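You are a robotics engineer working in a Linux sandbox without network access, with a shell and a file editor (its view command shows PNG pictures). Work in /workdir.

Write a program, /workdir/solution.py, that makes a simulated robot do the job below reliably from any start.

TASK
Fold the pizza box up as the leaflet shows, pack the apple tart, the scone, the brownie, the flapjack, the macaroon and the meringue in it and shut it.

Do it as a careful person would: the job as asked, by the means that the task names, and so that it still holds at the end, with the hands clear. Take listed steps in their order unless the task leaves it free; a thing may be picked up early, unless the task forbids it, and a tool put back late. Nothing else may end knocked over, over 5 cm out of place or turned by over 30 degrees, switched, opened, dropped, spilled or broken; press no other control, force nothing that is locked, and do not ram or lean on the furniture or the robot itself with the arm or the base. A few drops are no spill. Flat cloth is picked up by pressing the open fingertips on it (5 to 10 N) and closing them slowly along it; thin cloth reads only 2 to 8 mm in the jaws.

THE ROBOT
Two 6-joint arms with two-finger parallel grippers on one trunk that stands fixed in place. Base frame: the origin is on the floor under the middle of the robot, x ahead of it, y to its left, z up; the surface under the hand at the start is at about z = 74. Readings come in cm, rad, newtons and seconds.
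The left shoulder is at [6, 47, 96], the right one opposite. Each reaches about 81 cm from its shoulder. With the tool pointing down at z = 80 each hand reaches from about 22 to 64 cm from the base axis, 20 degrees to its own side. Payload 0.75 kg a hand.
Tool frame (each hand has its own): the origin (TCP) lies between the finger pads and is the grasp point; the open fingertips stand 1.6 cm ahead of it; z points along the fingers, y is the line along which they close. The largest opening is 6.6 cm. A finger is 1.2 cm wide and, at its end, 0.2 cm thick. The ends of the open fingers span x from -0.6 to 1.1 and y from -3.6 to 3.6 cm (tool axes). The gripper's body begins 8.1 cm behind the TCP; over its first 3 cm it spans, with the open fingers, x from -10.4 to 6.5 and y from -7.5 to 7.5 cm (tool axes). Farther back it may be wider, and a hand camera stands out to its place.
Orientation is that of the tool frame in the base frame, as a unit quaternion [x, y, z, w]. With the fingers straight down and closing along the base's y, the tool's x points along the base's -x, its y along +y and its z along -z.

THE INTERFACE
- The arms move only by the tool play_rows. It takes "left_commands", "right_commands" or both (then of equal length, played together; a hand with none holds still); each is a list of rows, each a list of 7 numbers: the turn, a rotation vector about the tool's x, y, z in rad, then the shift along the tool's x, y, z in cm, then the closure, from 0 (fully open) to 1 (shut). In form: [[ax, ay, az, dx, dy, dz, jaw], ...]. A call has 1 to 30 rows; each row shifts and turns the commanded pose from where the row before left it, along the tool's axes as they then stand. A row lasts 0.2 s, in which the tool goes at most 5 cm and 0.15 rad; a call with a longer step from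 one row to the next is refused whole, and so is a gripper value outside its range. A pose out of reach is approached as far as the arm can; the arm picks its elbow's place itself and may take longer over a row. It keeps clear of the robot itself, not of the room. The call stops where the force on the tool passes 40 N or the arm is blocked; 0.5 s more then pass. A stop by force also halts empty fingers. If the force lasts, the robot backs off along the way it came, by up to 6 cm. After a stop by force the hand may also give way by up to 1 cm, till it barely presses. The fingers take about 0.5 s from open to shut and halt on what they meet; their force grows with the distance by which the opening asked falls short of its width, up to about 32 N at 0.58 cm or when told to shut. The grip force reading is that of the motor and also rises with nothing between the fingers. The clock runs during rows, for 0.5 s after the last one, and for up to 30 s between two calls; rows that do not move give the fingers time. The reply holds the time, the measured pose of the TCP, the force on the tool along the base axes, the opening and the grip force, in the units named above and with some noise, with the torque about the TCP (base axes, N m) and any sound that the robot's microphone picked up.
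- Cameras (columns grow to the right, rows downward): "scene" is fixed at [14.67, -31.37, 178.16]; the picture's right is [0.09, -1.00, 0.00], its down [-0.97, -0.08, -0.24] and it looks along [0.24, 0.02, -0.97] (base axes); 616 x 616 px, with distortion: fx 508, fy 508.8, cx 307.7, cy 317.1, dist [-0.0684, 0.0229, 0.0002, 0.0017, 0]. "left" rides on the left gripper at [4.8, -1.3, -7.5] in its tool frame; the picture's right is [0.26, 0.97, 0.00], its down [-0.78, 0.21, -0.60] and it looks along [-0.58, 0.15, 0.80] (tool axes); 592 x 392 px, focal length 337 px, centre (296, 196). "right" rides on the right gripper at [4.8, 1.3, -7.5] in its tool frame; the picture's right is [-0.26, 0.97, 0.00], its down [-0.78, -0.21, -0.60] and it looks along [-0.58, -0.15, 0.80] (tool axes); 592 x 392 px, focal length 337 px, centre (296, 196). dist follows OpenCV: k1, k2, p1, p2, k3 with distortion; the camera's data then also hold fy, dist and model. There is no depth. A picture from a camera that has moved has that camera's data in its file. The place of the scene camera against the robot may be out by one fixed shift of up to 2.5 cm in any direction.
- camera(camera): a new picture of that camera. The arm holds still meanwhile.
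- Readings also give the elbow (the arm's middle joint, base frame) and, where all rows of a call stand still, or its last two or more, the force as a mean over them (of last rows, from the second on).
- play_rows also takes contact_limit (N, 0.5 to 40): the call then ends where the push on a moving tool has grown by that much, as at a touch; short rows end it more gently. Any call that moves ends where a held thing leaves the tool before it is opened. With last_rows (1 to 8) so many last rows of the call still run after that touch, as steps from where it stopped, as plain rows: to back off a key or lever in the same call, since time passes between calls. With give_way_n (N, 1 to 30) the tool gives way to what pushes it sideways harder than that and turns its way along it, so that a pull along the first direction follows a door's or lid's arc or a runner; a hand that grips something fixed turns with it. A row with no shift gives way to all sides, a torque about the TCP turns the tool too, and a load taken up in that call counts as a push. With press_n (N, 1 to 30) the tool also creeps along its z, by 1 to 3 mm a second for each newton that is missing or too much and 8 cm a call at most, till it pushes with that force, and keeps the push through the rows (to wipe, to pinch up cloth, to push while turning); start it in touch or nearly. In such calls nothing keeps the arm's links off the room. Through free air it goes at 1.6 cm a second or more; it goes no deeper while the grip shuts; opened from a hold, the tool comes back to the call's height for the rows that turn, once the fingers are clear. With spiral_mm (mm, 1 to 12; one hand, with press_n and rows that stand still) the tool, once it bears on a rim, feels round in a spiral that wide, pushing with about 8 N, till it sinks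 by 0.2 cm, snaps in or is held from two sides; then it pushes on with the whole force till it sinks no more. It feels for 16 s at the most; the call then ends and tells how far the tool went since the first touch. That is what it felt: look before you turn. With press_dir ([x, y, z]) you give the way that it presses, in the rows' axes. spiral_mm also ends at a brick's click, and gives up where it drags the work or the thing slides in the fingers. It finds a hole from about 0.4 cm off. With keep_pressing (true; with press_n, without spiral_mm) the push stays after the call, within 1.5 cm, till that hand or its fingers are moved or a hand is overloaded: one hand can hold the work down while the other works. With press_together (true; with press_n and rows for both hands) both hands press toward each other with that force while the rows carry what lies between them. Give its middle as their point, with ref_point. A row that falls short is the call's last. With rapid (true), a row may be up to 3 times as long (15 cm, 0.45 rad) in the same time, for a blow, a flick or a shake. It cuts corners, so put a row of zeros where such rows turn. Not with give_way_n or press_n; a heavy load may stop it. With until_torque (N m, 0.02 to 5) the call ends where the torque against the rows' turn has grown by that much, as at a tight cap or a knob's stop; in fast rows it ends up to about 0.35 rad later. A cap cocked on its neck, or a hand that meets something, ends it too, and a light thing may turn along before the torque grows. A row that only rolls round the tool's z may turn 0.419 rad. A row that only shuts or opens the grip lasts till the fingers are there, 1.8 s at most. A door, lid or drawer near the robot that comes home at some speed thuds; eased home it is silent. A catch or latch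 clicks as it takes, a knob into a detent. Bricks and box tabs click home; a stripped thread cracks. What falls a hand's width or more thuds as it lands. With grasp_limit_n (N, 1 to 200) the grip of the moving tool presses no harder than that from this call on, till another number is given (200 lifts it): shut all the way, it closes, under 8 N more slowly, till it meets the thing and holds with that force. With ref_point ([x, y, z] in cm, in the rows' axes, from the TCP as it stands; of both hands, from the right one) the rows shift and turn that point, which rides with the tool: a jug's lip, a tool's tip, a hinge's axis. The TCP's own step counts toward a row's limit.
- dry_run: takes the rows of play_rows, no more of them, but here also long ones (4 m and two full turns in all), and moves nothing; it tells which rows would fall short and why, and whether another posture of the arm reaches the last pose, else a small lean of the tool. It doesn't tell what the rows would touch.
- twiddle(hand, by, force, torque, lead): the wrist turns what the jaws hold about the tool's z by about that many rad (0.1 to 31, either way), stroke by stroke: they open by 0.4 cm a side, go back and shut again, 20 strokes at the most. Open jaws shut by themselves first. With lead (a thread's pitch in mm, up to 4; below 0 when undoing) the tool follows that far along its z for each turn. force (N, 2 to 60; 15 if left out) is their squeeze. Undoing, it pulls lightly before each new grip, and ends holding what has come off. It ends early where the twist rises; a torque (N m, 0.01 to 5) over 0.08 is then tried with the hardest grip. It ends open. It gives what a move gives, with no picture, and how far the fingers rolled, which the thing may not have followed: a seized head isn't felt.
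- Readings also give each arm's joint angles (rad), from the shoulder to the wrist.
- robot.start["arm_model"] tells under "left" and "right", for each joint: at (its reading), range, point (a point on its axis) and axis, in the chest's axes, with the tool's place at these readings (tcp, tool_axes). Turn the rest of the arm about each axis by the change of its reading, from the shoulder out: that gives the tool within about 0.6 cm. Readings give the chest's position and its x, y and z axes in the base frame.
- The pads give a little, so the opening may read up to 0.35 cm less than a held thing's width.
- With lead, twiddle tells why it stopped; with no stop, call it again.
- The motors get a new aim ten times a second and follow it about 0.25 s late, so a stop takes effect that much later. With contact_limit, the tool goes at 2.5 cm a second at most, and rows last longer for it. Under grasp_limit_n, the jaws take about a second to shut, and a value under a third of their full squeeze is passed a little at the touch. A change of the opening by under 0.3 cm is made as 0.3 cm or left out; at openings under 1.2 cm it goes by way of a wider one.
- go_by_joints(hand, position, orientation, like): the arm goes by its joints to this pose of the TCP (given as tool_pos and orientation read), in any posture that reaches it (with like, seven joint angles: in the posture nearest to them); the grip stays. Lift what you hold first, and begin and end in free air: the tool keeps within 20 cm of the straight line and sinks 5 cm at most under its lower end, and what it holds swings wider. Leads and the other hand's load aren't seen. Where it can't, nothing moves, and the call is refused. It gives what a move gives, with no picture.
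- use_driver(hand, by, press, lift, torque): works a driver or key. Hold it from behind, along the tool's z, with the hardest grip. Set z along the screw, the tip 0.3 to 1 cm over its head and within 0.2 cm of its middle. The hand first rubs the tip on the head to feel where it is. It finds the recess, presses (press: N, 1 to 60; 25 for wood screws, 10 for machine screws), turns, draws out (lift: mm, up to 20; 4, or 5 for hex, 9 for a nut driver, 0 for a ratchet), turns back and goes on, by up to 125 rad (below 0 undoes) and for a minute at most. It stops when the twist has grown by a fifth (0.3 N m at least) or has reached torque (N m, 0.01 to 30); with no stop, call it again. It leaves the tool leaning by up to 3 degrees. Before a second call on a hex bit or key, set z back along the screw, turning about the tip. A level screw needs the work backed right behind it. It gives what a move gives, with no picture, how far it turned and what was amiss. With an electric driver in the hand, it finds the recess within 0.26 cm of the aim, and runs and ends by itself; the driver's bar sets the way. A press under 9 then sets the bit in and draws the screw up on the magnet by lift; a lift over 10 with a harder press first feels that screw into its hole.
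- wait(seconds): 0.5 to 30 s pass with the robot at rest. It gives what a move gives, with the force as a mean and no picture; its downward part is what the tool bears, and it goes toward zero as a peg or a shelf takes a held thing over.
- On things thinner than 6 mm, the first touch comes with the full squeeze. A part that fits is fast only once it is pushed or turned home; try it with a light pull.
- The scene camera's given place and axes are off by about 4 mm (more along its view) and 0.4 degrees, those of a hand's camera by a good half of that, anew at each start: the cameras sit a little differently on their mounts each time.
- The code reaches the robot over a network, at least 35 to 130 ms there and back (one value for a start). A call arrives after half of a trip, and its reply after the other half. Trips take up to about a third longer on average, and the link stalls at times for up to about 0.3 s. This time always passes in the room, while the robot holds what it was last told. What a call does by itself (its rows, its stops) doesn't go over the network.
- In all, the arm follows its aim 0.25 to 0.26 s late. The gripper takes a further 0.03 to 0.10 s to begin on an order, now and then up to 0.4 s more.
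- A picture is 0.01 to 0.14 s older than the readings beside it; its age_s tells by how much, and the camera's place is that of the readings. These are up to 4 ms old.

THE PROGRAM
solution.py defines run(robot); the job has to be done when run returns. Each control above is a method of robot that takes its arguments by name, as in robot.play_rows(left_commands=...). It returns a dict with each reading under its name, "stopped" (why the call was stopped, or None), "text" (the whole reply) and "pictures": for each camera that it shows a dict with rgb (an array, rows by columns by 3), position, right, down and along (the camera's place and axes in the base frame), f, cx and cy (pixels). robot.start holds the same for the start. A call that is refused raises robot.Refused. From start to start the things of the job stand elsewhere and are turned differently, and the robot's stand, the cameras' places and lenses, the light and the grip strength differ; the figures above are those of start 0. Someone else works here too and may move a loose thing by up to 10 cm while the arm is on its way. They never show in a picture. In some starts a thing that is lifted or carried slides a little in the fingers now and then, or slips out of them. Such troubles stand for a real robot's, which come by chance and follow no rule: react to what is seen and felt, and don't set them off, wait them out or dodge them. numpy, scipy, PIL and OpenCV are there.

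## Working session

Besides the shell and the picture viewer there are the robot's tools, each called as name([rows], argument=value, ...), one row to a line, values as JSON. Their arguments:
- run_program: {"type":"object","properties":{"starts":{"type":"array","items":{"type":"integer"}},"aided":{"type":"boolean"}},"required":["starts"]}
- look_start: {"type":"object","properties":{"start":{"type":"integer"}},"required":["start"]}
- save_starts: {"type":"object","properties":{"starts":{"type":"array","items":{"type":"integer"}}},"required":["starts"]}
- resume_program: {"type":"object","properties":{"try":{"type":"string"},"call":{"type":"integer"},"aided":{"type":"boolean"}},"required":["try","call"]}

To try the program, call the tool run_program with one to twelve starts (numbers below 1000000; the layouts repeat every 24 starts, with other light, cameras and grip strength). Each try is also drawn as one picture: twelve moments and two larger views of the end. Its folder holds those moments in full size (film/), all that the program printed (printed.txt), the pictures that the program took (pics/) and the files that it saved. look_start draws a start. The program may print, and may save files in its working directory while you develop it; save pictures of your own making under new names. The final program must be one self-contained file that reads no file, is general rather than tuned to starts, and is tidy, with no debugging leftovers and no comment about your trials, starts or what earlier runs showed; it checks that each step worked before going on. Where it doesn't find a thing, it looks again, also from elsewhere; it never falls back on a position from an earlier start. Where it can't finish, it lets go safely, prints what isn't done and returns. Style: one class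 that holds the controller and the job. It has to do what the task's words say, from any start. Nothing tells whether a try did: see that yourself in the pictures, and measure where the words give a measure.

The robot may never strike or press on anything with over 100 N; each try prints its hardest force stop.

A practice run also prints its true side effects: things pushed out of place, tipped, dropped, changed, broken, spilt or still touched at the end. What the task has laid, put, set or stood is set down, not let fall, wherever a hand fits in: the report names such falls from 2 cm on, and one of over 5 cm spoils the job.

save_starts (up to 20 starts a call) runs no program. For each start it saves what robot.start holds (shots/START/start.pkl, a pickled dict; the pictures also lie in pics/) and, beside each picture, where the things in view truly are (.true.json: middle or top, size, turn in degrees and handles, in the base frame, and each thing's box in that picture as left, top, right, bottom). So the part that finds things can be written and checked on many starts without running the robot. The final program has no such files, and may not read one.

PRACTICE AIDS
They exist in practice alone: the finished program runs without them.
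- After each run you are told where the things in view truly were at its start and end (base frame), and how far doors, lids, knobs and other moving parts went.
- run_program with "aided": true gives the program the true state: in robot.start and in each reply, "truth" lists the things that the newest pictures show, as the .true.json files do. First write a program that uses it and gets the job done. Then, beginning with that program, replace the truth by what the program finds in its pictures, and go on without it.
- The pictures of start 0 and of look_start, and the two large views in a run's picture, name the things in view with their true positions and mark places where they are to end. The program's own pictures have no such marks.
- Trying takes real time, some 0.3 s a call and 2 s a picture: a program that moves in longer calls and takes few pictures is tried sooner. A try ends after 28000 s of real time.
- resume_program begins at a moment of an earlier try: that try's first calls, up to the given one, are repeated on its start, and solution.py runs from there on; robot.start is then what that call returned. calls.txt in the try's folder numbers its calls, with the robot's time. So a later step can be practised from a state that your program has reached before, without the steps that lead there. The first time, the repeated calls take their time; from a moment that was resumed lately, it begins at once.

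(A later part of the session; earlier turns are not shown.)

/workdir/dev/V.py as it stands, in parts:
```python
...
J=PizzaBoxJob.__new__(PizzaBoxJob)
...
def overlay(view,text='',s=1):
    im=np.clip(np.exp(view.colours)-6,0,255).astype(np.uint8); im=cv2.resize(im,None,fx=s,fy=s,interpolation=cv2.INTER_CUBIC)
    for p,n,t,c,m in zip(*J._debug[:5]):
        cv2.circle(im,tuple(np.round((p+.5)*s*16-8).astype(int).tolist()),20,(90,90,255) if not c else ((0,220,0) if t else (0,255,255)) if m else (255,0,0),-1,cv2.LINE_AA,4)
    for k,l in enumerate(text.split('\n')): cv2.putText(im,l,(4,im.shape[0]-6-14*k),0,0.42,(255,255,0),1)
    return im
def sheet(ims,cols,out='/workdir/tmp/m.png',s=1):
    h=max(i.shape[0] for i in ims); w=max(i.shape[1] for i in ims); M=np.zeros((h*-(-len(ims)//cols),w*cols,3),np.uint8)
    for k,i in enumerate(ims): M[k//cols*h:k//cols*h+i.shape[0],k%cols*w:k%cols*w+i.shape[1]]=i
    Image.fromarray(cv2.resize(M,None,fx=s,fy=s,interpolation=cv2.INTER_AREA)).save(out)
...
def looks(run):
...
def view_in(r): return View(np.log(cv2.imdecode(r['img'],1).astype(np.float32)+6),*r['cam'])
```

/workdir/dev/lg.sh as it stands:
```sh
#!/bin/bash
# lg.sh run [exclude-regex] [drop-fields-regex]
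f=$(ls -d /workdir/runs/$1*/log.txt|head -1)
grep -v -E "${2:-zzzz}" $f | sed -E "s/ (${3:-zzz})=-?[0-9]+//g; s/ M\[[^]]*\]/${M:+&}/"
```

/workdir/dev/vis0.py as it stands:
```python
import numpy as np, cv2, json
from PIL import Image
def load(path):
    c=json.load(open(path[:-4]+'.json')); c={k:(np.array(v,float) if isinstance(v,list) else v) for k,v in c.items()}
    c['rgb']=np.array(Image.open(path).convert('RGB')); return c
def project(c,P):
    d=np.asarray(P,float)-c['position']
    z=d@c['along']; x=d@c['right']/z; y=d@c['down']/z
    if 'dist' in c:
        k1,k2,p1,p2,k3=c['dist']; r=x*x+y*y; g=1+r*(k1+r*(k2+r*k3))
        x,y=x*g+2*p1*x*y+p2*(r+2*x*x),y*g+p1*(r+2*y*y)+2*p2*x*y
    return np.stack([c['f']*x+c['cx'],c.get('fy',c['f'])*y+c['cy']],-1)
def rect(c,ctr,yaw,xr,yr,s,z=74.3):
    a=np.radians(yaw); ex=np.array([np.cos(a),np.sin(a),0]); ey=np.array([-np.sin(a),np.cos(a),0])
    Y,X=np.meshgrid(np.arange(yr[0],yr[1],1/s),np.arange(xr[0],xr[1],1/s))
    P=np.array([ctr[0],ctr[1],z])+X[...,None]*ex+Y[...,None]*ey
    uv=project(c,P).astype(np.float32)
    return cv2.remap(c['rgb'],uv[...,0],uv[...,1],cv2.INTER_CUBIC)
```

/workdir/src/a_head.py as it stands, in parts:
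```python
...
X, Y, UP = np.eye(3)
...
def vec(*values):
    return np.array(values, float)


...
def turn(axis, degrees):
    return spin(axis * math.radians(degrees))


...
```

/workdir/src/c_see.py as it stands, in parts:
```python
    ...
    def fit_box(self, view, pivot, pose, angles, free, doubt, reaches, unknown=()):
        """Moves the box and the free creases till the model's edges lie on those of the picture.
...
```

```bash
cd /workdir; dev/lg.sh 080_start5 "level|calibrate|slid" "zz" | awk '$1==509{f=1} f' | sed -E 's/ box [-0-9.,]+//' | head -42 | cut -c1-150; dev/lg.sh 080_start2 "level|calibrate|slid" "Rs|Ls|Rfe|Lfe" | awk '$1>=374 && $1<=406' | grep rolled| sed -E 's/ box [-0-9.,]+//'; for s in 2 5 16; do grep -E "fold 1|^-- fold_over" runs/080_start$s/log.txt | sed -E 's/ box [-0-9.,]+//; s/ M\[[^]]*\]//' | head -8; done
```

```text
509 pinch b -0.46: op 5.30/10 F[-1 6 23] [-0.4 0.8 0.3][-0.4 -4.5 0.2] Rfe=73 Fw=22 Wt=60 Iw=40 Rs=77 Lfe=73 Ls=76
510 rolled 3 held 36: op 5.24/5 F[1 6 22] [-0.4 0.8 0.3][-0.4 -4.4 0.7] Rfe=73 Fw=29 Wt=61 Iw=40 Rs=77 Lfe=73 Ls=76
511 rolled 9 held 43: op 5.17/6 F[-1 6 20] [-0.4 0.8 0.3][-0.4 -4.3 1.2] Rfe=73 Fw=36 Wt=60 Iw=40 Rs=77 Lfe=73 Ls=76
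512 rolled 15 held 49: op 5.08/3 F[-2 5 16] [-0.4 0.8 0.4][-0.4 -4.1 1.7] Rfe=73 Fw=43 Wt=59 Iw=40 Rs=77 Lfe=73 Ls=76
513 rolled 21 held 56: op 4.99/4 F[0 6 16] [-0.4 0.8 0.4][-0.4 -3.8 2.2] Rfe=75 Fw=50 Wt=59 Iw=40 Rs=75 Lfe=75 Ls=75
514 rolled 27 held 64: op 4.86/6 F[0 7 17] [-0.4 0.8 0.4][-0.4 -3.5 2.6] Rfe=79 Fw=58 Wt=57 Iw=37 Rs=75 Lfe=79 Ls=75
515 rolled 33 held 70: op 4.75/6 F[0 6 15] [-0.4 0.8 0.4][-0.4 -3.1 3. ] Rfe=85 Fw=65 Wt=56 Iw=36 Rs=75 Lfe=85 Ls=75
516 rolled 39 held 77: op 4.62/5 F[0 6 15] [-0.4 0.8 0.4][-0.3 -2.7 3.4] Rfe=93 Fw=72 Wt=54 Iw=35 Rs=75 Lfe=93 Ls=75
517 rolled 45 held 84: op 4.49/4 F[1 6 14] [-0.3 0.9 0.5][-0.3 -2.3 3.7] Rfe=101 Fw=79 Wt=52 Iw=33 Rs=75 Lfe=101 Ls=75
518 rolled 48 held 87: op 4.42/6 F[0 6 14] [-0.3 0.9 0.5][-0.4 -2.1 3.7] Rfe=105 Fw=82 Wt=52 Iw=32 Rs=75 Lfe=105 Ls=75
521 off: op 6.60/0 F[0 -1 -2] [-0.1 0.9 6.3][-0.2 -5.7 7. ] Rfe=73 Fw=43 Wt=52 Iw=32 Rs=75 Lfe=73 Ls=75
524 LOOK36 q 0.62 err [0.1  2.31] -0.8 Fw=72/43 Iw=92/32
   CHEAT front wall 72 -> 43
   CHEAT inner wall 92 -> 39
   CHEAT pose
== mark creased at call 525, t=808.3
-- roll_in t=808
528 on: op 6.60/0 F[1 1 2] [-0.1 -1.4 7.7][-0.1 -8. 7.6] Rfe=73 Fw=43 Wt=52 Iw=34 Rs=75 Lfe=73 Ls=75
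529 lever (-0.3, 6.8, 6.6, 0): op 6.60/0 F[0 2 2] [-0. -0.5 6.8][-0. -7.1 6.8] Rfe=73 Fw=44 Wt=59 Iw=42 Rs=75 Lfe=73 Ls=75
530 lever (1.4, 6.3, 6.0, 1): op 5.96/0 F[-1 1 11] [-0. 1.1 6.4][-0. -4.8 6.4] Rfe=95 Fw=58 Wt=60 Iw=44 Rs=75 Lfe=95 Ls=75
531 lever (3.0, 5.6, 5.4, 2): op 5.39/0 F[0 0 10] [-0. 2.8 5.8][-0. -2.6 5.8] Rfe=119 Fw=73 Wt=59 Iw=44 Rs=81 Lfe=119 Ls=81
532 lever (3.8, 4.9, 5.0, 3): op 5.08/1 F[0 -2 12] [-0. 3.9 5.1][-0. -1.2 5.1] Rfe=139 Fw=85 Wt=60 Iw=44 Rs=92 Lfe=139 Ls=92
  [533] STOP row 3: the force on the tool passed its limit at 46 N (the readings ar
533 lever (3.9, 4.0, 4.4, 5): op 4.51/0 F[-3 0 9] [-0. 3.9 5.1][-0.1 -0.6 5.1] Rfe=139 Fw=85 Wt=60 Iw=45 Rs=93 Lfe=139 Ls=93
535 off: op 4.51/0 F[0 0 -3] [-0.5 3.5 11.3][-0.5 -1. 11.3] Rfe=80 Fw=47 Wt=54 Iw=40 Rs=79 Lfe=80 Ls=77
538 LOOK37 q 0.89 err [ 0.16 -0.  ] -0.0 Fw=46/47 Iw=44/40
-- roll_in t=826
541 on: op 6.60/0 F[1 0 4] [-0.4 -0.3 7.3][-0.4 -6.9 7.3] Rfe=79 Fw=47 Wt=55 Iw=40 Rs=79 Lfe=80 Ls=77
542 lever (1.4, 6.3, 6.0, 1): op 6.01/0 F[-2 -1 10] [-0.4 1.5 6.5][-0.4 -4.6 6.5] Rfe=89 Fw=59 Wt=59 Iw=44 Rs=79 Lfe=91 Ls=78
543 lever (3.0, 5.6, 5.4, 2): op 5.41/0 F[0 1 9] [-0.4 3.1 5.8][-0.4 -2.3 5.8] Rfe=111 Fw=75 Wt=59 Iw=45 Rs=83 Lfe=114 Ls=83
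544 lever (3.8, 4.9, 5.0, 3): op 5.15/0 F[0 0 10] [-0.4 3.9 5.2][-0.4 -1.3 5.2] Rfe=124 Fw=84 Wt=59 Iw=46 Rs=90 Lfe=128 Ls=90
545 lever (3.9, 4.0, 4.4, 5): op 4.58/6 F[-7 0 31] [-0.4 4.1 4.9][-0.4 -0.5 4.9] Rfe=128 Fw=86 Wt=56 Iw=50 Rs=92 Lfe=132 Ls=93
547 off: op 4.38/0 F[0 0 -2] [-0.5 3.4 9.9][-0.6 -0.9 9.9] Rfe=80 Fw=48 Wt=54 Iw=40 Rs=79 Lfe=80 Ls=77
550 LOOK38 q 0.83 err [ 0.04 -0.09] -0.1 Fw=46/48 Iw=65/40
   CHEAT inner wall 65 -> 44
-- roll_in t=843
555 on: op 6.58/0 F[1 1 3] [0.1 -0.3 7.2][0.1 -6.9 7.2] Rfe=79 Fw=48 Wt=55 Iw=40 Rs=79 Lfe=80 Ls=77
556 lever (1.4, 6.3, 6.0, 1): op 5.96/0 F[0 0 9] [0.1 1.6 6.4][0.1 -4.4 6.4] Rfe=92 Fw=62 Wt=59 Iw=44 Rs=79 Lfe=95 Ls=78
557 lever (3.0, 5.6, 5.4, 2): op 5.37/0 F[0 0 8] [0.1 3.1 5.7][0. -2.3 5.7] Rfe=113 Fw=77 Wt=58 Iw=45 Rs=83 Lfe=116 Ls=83
558 lever (3.8, 4.9, 5.0, 3): op 5.08/1 F[2 -1 10] [0.1 4. 5. ][0.1 -1. 5. ] Rfe=130 Fw=88 Wt=58 Iw=45 Rs=91 Lfe=134 Ls=92
  [559] STOP row 3: the force on the tool passed its limit at 40 N (the readings ar
559 lever (3.9, 4.0, 4.4, 5): op 4.49/0 F[-4 1 10] [0.1 4.1 5. ][-0. -0.4 4.9] Rfe=128 Fw=88 Wt=56 Iw=47 Rs=92 Lfe=133 Ls=92
375 rolled 2 held 22: op 5.57/7 F[-1 8 21] [-0. 1.4 0.6][0. -4.2 0.8] Wt=4 Iw=21
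376 rolled 8 held 27: op 5.50/6 F[-2 7 21] [-0.1 1.3 0.6][-0. -4.1 1.3] Wt=6 Iw=25
377 rolled 14 held 36: op 5.28/7 F[-1 8 17] [-0.1 1.2 0.6][0. -4. 1.8] Wt=8 Iw=30
378 rolled 20 held 43: op 5.18/5 F[-3 6 18] [-0.1 1.2 0.6][-0. -3.7 2.3] Wt=10 Iw=36
379 rolled 26 held 50: op 4.90/6 F[0 7 14] [-0.1 1. 0.7][-0. -3.5 2.7] Wt=12 Iw=40
380 rolled 32 held 59: op 4.56/4 F[-1 7 14] [-0. 0.6 0.7][0. -3.4 3. ] Wt=12 Iw=44
381 rolled 38 held 71: op 4.20/6 F[0 6 14] [0. 0.2 0.8][0.1 -3.1 3.3] Wt=10 Iw=51
400 rolled 3 held 30: op 5.45/5 F[-2 6 22] [-0.1 1.5 0.6][-0. -3.9 0.9] Wt=4 Iw=29
401 rolled 9 held 50: op 4.78/3 F[-1 6 19] [-0.1 1.5 0.6][-0.1 -3.2 1.4] Wt=10 Iw=42
402 rolled 15 held 67: op 4.01/0 F[-1 3 18] [-0.1 1.5 0.6][-0.1 -2.4 1.7] Wt=16 Iw=52
403 rolled 20 held 81: op 3.24/0 F[-1 3 9] [-0.1 1.5 0.7][-0.1 -1.5 1.7] Wt=16 Iw=67
-- fold_over right side 54.6 148 45 t=242
160 fold 148 held 128: op 1.49/3 F[-6 -2 19] [-2.3 0.1 0.7][-1.3 0.1 1.8] Rs=136 Rfe=-3 Rbe=-3
161 fold 148 held 131: op 0.98/12 F[-9 -2 27] [-2. 0.1 0.9][-1.3 0.1 1.6] Rs=141 Rfe=-8 Rbe=-8
-- fold_over left side 40.1 148 45 t=405
278 fold 148 held 133: op 1.03/5 F[5 2 15] [1.7 0.1 0.6][1. 0.1 1.4] Rs=80 Ls=135
279 fold 148 held 138: op 0.94/19 F[4 0 15] [1.7 0.1 0.6][1.1 0.1 1.2] Rs=80 Ls=139 Lbe=-8 Lfe=-8
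-- fold_over right side 38.0 148 45 t=222
146 fold 147 held 127: op 0.92/0 F[-4 1 18] [-0.7 -0.1 0.4][-0.1 -0.1 1.1] Rs=126
147 fold 147 held 133: op 0.20/31 F[-7 -2 20] [-0.4 -0.1 0.5][-0.3 -0.1 0.6] Rfe=-3 Rs=136 Rbe=-3
-- fold_over left side 49.8 148 45 t=353
234 fold 148 held 140: op 1.47/0 F[6 -1 15] [1.2 0.2 1.5][2.2 0.2 0.5] Rs=78 Lfe=-2 Ls=135 Lbe=-2
235 fold 148 held 141: op 1.19/3 F[5 0 17] [1.1 0.2 1.5][1.9 0.2 0.6] Rs=78 Ls=134
-- fold_over right side 52.4 148 45 t=202
136 fold 148 held 128: op 1.39/0 F[-4 0 18] [-1.8 0.1 0.4][-0.9 0.1 1.4] Rs=131
137 fold 148 held 136: op 1.06/16 F[-6 -1 21] [-1.8 0.1 0.4][-1.1 0.1 1.2] Rfe=-10 Rs=140 Rbe=-10
-- fold_over left side 56.4 148 45 t=364
244 fold 148 held 139: op 1.58/6 F[5 1 15] [2.6 0.3 0.6][1.5 0.3 1.7] Rs=80 Lbe=-3 Ls=137 Lfe=-3
245 fold 148 held 140: op 1.45/7 F[5 0 16] [2.6 0.3 0.6][1.6 0.3 1.7] Rs=80 Lbe=-6 Ls=139 Lfe=-6
```

```bash
cd /workdir; for s in 2 5 16; do echo "== $s"; grep -E "LOOK|CHEAT" runs/080_start$s/log.txt | sed -E 's/^[0-9]+ LOOK//; s/ +/ /g' | awk '{printf "%s | ", $0} NR%3==0{print ""}' | head -11| cut -c1-220; echo; done
cat > tmp/one.py <<'E'
exec(open('/workdir/dev/V.py').read())
L={r['id']:r for r in looks('080')}; ims=[]
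for k in sys.argv[1:]:
    r=L['080_start'+k]; v=view_in(r); A={**r['before'][2],**r['angles']}; c,yaw=r['box']
    f=J.fit_box(v,r['focus'],(turn(UP,yaw),c),A,[],vec(.4,.4,.08,.15,.15,1),(6,4,4)); ims.append(overlay(v,k+' true q%.2f'%f.quality))
    J.fit_box(v,r['focus'],r['fit'][0],r['fit'][1],[],vec(.04,.04,.08,.15,.15,.1),(4,)); ims.append(overlay(v,'est'))
    print(r['before'][:2],c,yaw)
sheet(ims,2)
E
python3 tmp/one.py 5#36 5#38
```

```text
== 2
14 q 0.74 err [-0.06 -0.05] -0.0  | 15 q 0.69 err [-0.09 0.08] -0.3 Rs=6/12 | 16 q 0.59 err [ 0.06 -0.04] 0.0 Rs=31/34 | 
17 q 0.69 err [-0.05 -0.1 ] -0.2 Rs=55/56 | 18 q 0.73 err [-0.02 -0.07] 0.1 Rs=80/82 | 19 q 0.75 err [-0.07 -0.13] -0.1 Rs=77/80 | 
20 q 0.73 err [ 0.02 -0.03] -0.0  | 21 q 0.79 err [ 0.01 -0.03] -0.2 Ls=2/0 | 22 q 0.88 err [ 0.02 -0.06] 0.1 Ls=21/21 | 
23 q 0.85 err [0.12 0. ] -0.2 Ls=40/39 | 24 q 0.89 err [0.04 0.09] -0.2 Ls=80/81 | 25 q 0.79 err [-0.09 -0.03] 0.1 Rfe=-1/-2 Rs=81/80 | 
26 q 0.74 err [-0.05 -0.14] 0.4 Rfe=71/71 Rs=81/80 | 27 q 0.79 err [-0.09 -0.09] -0.0 Lfe=-1/-1 Ls=83/81 | 28 q 0.70 err [ 0. -0.06] -0.1 Lfe=73/73 Ls=83/81 | 
29 q 0.79 err [-0.02 0.01] 0.5  | 30 q 0.83 err [0.06 0.01] 0.1 Iw=18/17 | 31 q 0.78 err [-0. -0.] 0.6 Iw=23/23 | 
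32 q 0.83 err [0.03 0.02] 0.4 Iw=37/31 | 33 q 0.81 err [0.02 0.04] 0.3 Iw=23/35 | 34 q 0.40 err [0.07 0.06] 0.5 Fw=-1/-0 Iw=12/14 | 
 CHEAT inner wall 12 -> -23 |  CHEAT pose | 35 q 0.38 err [0.01 0.02] 0.7 Fw=0/0 Iw=12/13 | 
 CHEAT inner wall 12 -> -24 |  CHEAT pose | 36 q 0.40 err [0.04 0.03] 0.5 Fw=-0/-0 Iw=12/13 | 
 CHEAT inner wall 12 -> -25 |  CHEAT pose | 37 q 0.44 err [0.04 0.01] 0.3 Fw=0/-0 Iw=12/12 | 
 CHEAT inner wall 12 -> -25 |  CHEAT pose | 38 q 0.50 err [-0.13 0.07] 0.0 Fw=1/-0 Iw=15/12 | 

== 5
15 q 0.90 err [-0.05 0.09] -0.1  | 16 q 0.91 err [-0.05 0.1 ] -0.0 Rs=23/23 | 17 q 0.91 err [-0.01 0.15] -0.1 Rs=38/38 | 
18 q 0.85 err [-0.08 0.03] -0.1 Rs=80/78 | 19 q 0.75 err [-0.02 0.27] -0.5 Rs=80/78 | 20 q 0.87 err [0.06 0.05] 0.0  | 
21 q 0.81 err [0.18 0.06] -0.1 Ls=31/29 | 22 q 0.81 err [ 0.18 -0.09] 0.3 Ls=50/46 | 23 q 0.58 err [ 1.53 -0.13] -0.4 Ls=104/77 | 
 CHEAT left side 104 -> 77 |  CHEAT pose | 24 q 0.85 err [ 0.02 -0.01] 0.2 Rfe=0/-1 Rs=77/78 | 
25 q 0.85 err [-0.01 0.1 ] 0.0 Rfe=72/73 Rs=78/78 | 26 q 0.80 err [0.03 0.05] 0.1 Lfe=-1/-1 Ls=78/77 | 27 q 0.82 err [0.01 0.07] 0.1 Lfe=73/73 Ls=78/77 | 
28 q 0.89 err [0.01 0.1 ] 0.3  | 29 q 0.88 err [-0.01 0.16] 0.4 Iw=21/20 | 30 q 0.86 err [0.05 0.07] 0.1 Iw=27/26 | 
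31 q 0.88 err [0.02 0.05] 0.1 Iw=34/33 | 32 q 0.83 err [0.04 0.05] 0.1 Iw=56/40 | 33 q 0.80 err [0.02 0.05] 0.1 Iw=68/36 | 
34 q 0.87 err [0.09 0.11] -0.2 Iw=44/34 | 35 q 0.81 err [0.03 0.14] -0.1 Fw=23/19 Iw=43/40 | 36 q 0.62 err [0.1 2.31] -0.8 Fw=72/43 Iw=92/32 | 
 CHEAT front wall 72 -> 43 |  CHEAT inner wall 92 -> 39 |  CHEAT pose | 
37 q 0.89 err [ 0.16 -0. ] -0.0 Fw=46/47 Iw=44/40 | 38 q 0.83 err [ 0.04 -0.09] -0.1 Fw=46/48 Iw=65/40 |  CHEAT inner wall 65 -> 44 | 
39 q 0.79 err [ 0.15 -0.1 ] -0.0 Fw=47/50 Iw=57/40 |  CHEAT inner wall 57 -> 44 | 

== 16
14 q 0.92 err [-0.01 -0. ] -0.2  | 15 q 0.92 err [0.07 0.08] -0.0 Rs=24/26 | 16 q 0.90 err [-0.02 -0.08] -0.0 Rs=52/52 | 
17 q 0.85 err [ 0. -0.] -0.0 Rs=80/81 | 18 q 0.83 err [-0.04 -0.09] -0.0 Rs=79/80 | 19 q 0.91 err [0.05 0.04] -0.0  | 
20 q 0.93 err [0.08 0.09] 0.1 Ls=9/8 | 21 q 0.92 err [ 0.03 -0.06] -0.2 Ls=31/30 | 22 q 0.90 err [ 0.06 -0.01] -0.0 Ls=56/55 | 
23 q 0.89 err [ 0.14 -0.19] -0.4 Ls=82/81 | 24 q 0.84 err [ 0.07 -0.06] -0.1 Rfe=-1/-1 Rs=80/80 | 25 q 0.83 err [ 0.07 -0.07] 0.1 Rfe=71/71 Rs=79/80 | 
26 q 0.84 err [-0.03 -0.06] -0.1 Lfe=-1/-0 Ls=82/81 | 27 q 0.82 err [-0.04 -0.02] 0.1 Lfe=74/73 Ls=83/82 | 28 q 0.90 err [ 0.02 -0.04] -0.3  | 
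29 q 0.86 err [-0.02 0.02] -0.3 Iw=22/18 | 30 q 0.89 err [-0.02 0.06] -0.2 Iw=38/34 | 31 q 0.84 err [-0.01 0.12] -0.3 Iw=25/39 | 
32 q 0.48 err [-0.08 0.13] 0.1 Fw=-1/-0 Iw=12/14 |  CHEAT inner wall 12 -> -23 |  CHEAT pose | 
33 q 0.49 err [-0.03 0.09] -0.3 Fw=-0/-0 Iw=12/12 |  CHEAT inner wall 12 -> -24 |  CHEAT pose | 
34 q 0.49 err [-0.11 0.11] -0.1 Fw=-0/-0 Iw=12/12 |  CHEAT inner wall 12 -> -25 |  CHEAT pose | 
35 q 0.50 err [-0.07 0.11] -0.2 Fw=-0/-0 Iw=12/12 |  CHEAT inner wall 12 -> -25 |  CHEAT pose | 
36 q 0.49 err [-0.01 0.14] -0.3 Fw=-0/-0 Iw=12/12 |  CHEAT inner wall 12 -> -25 |  CHEAT pose | 

(array([ 38.4 , -49.08,  74.  ]), -179.70449517541564) [ 38.25 -49.44  74.  ] -179.3087359462804
(array([ 38.42, -49.75,  74.  ]), -179.4947895645633) [ 38.06 -50.2   74.  ] -179.09882998479208
```

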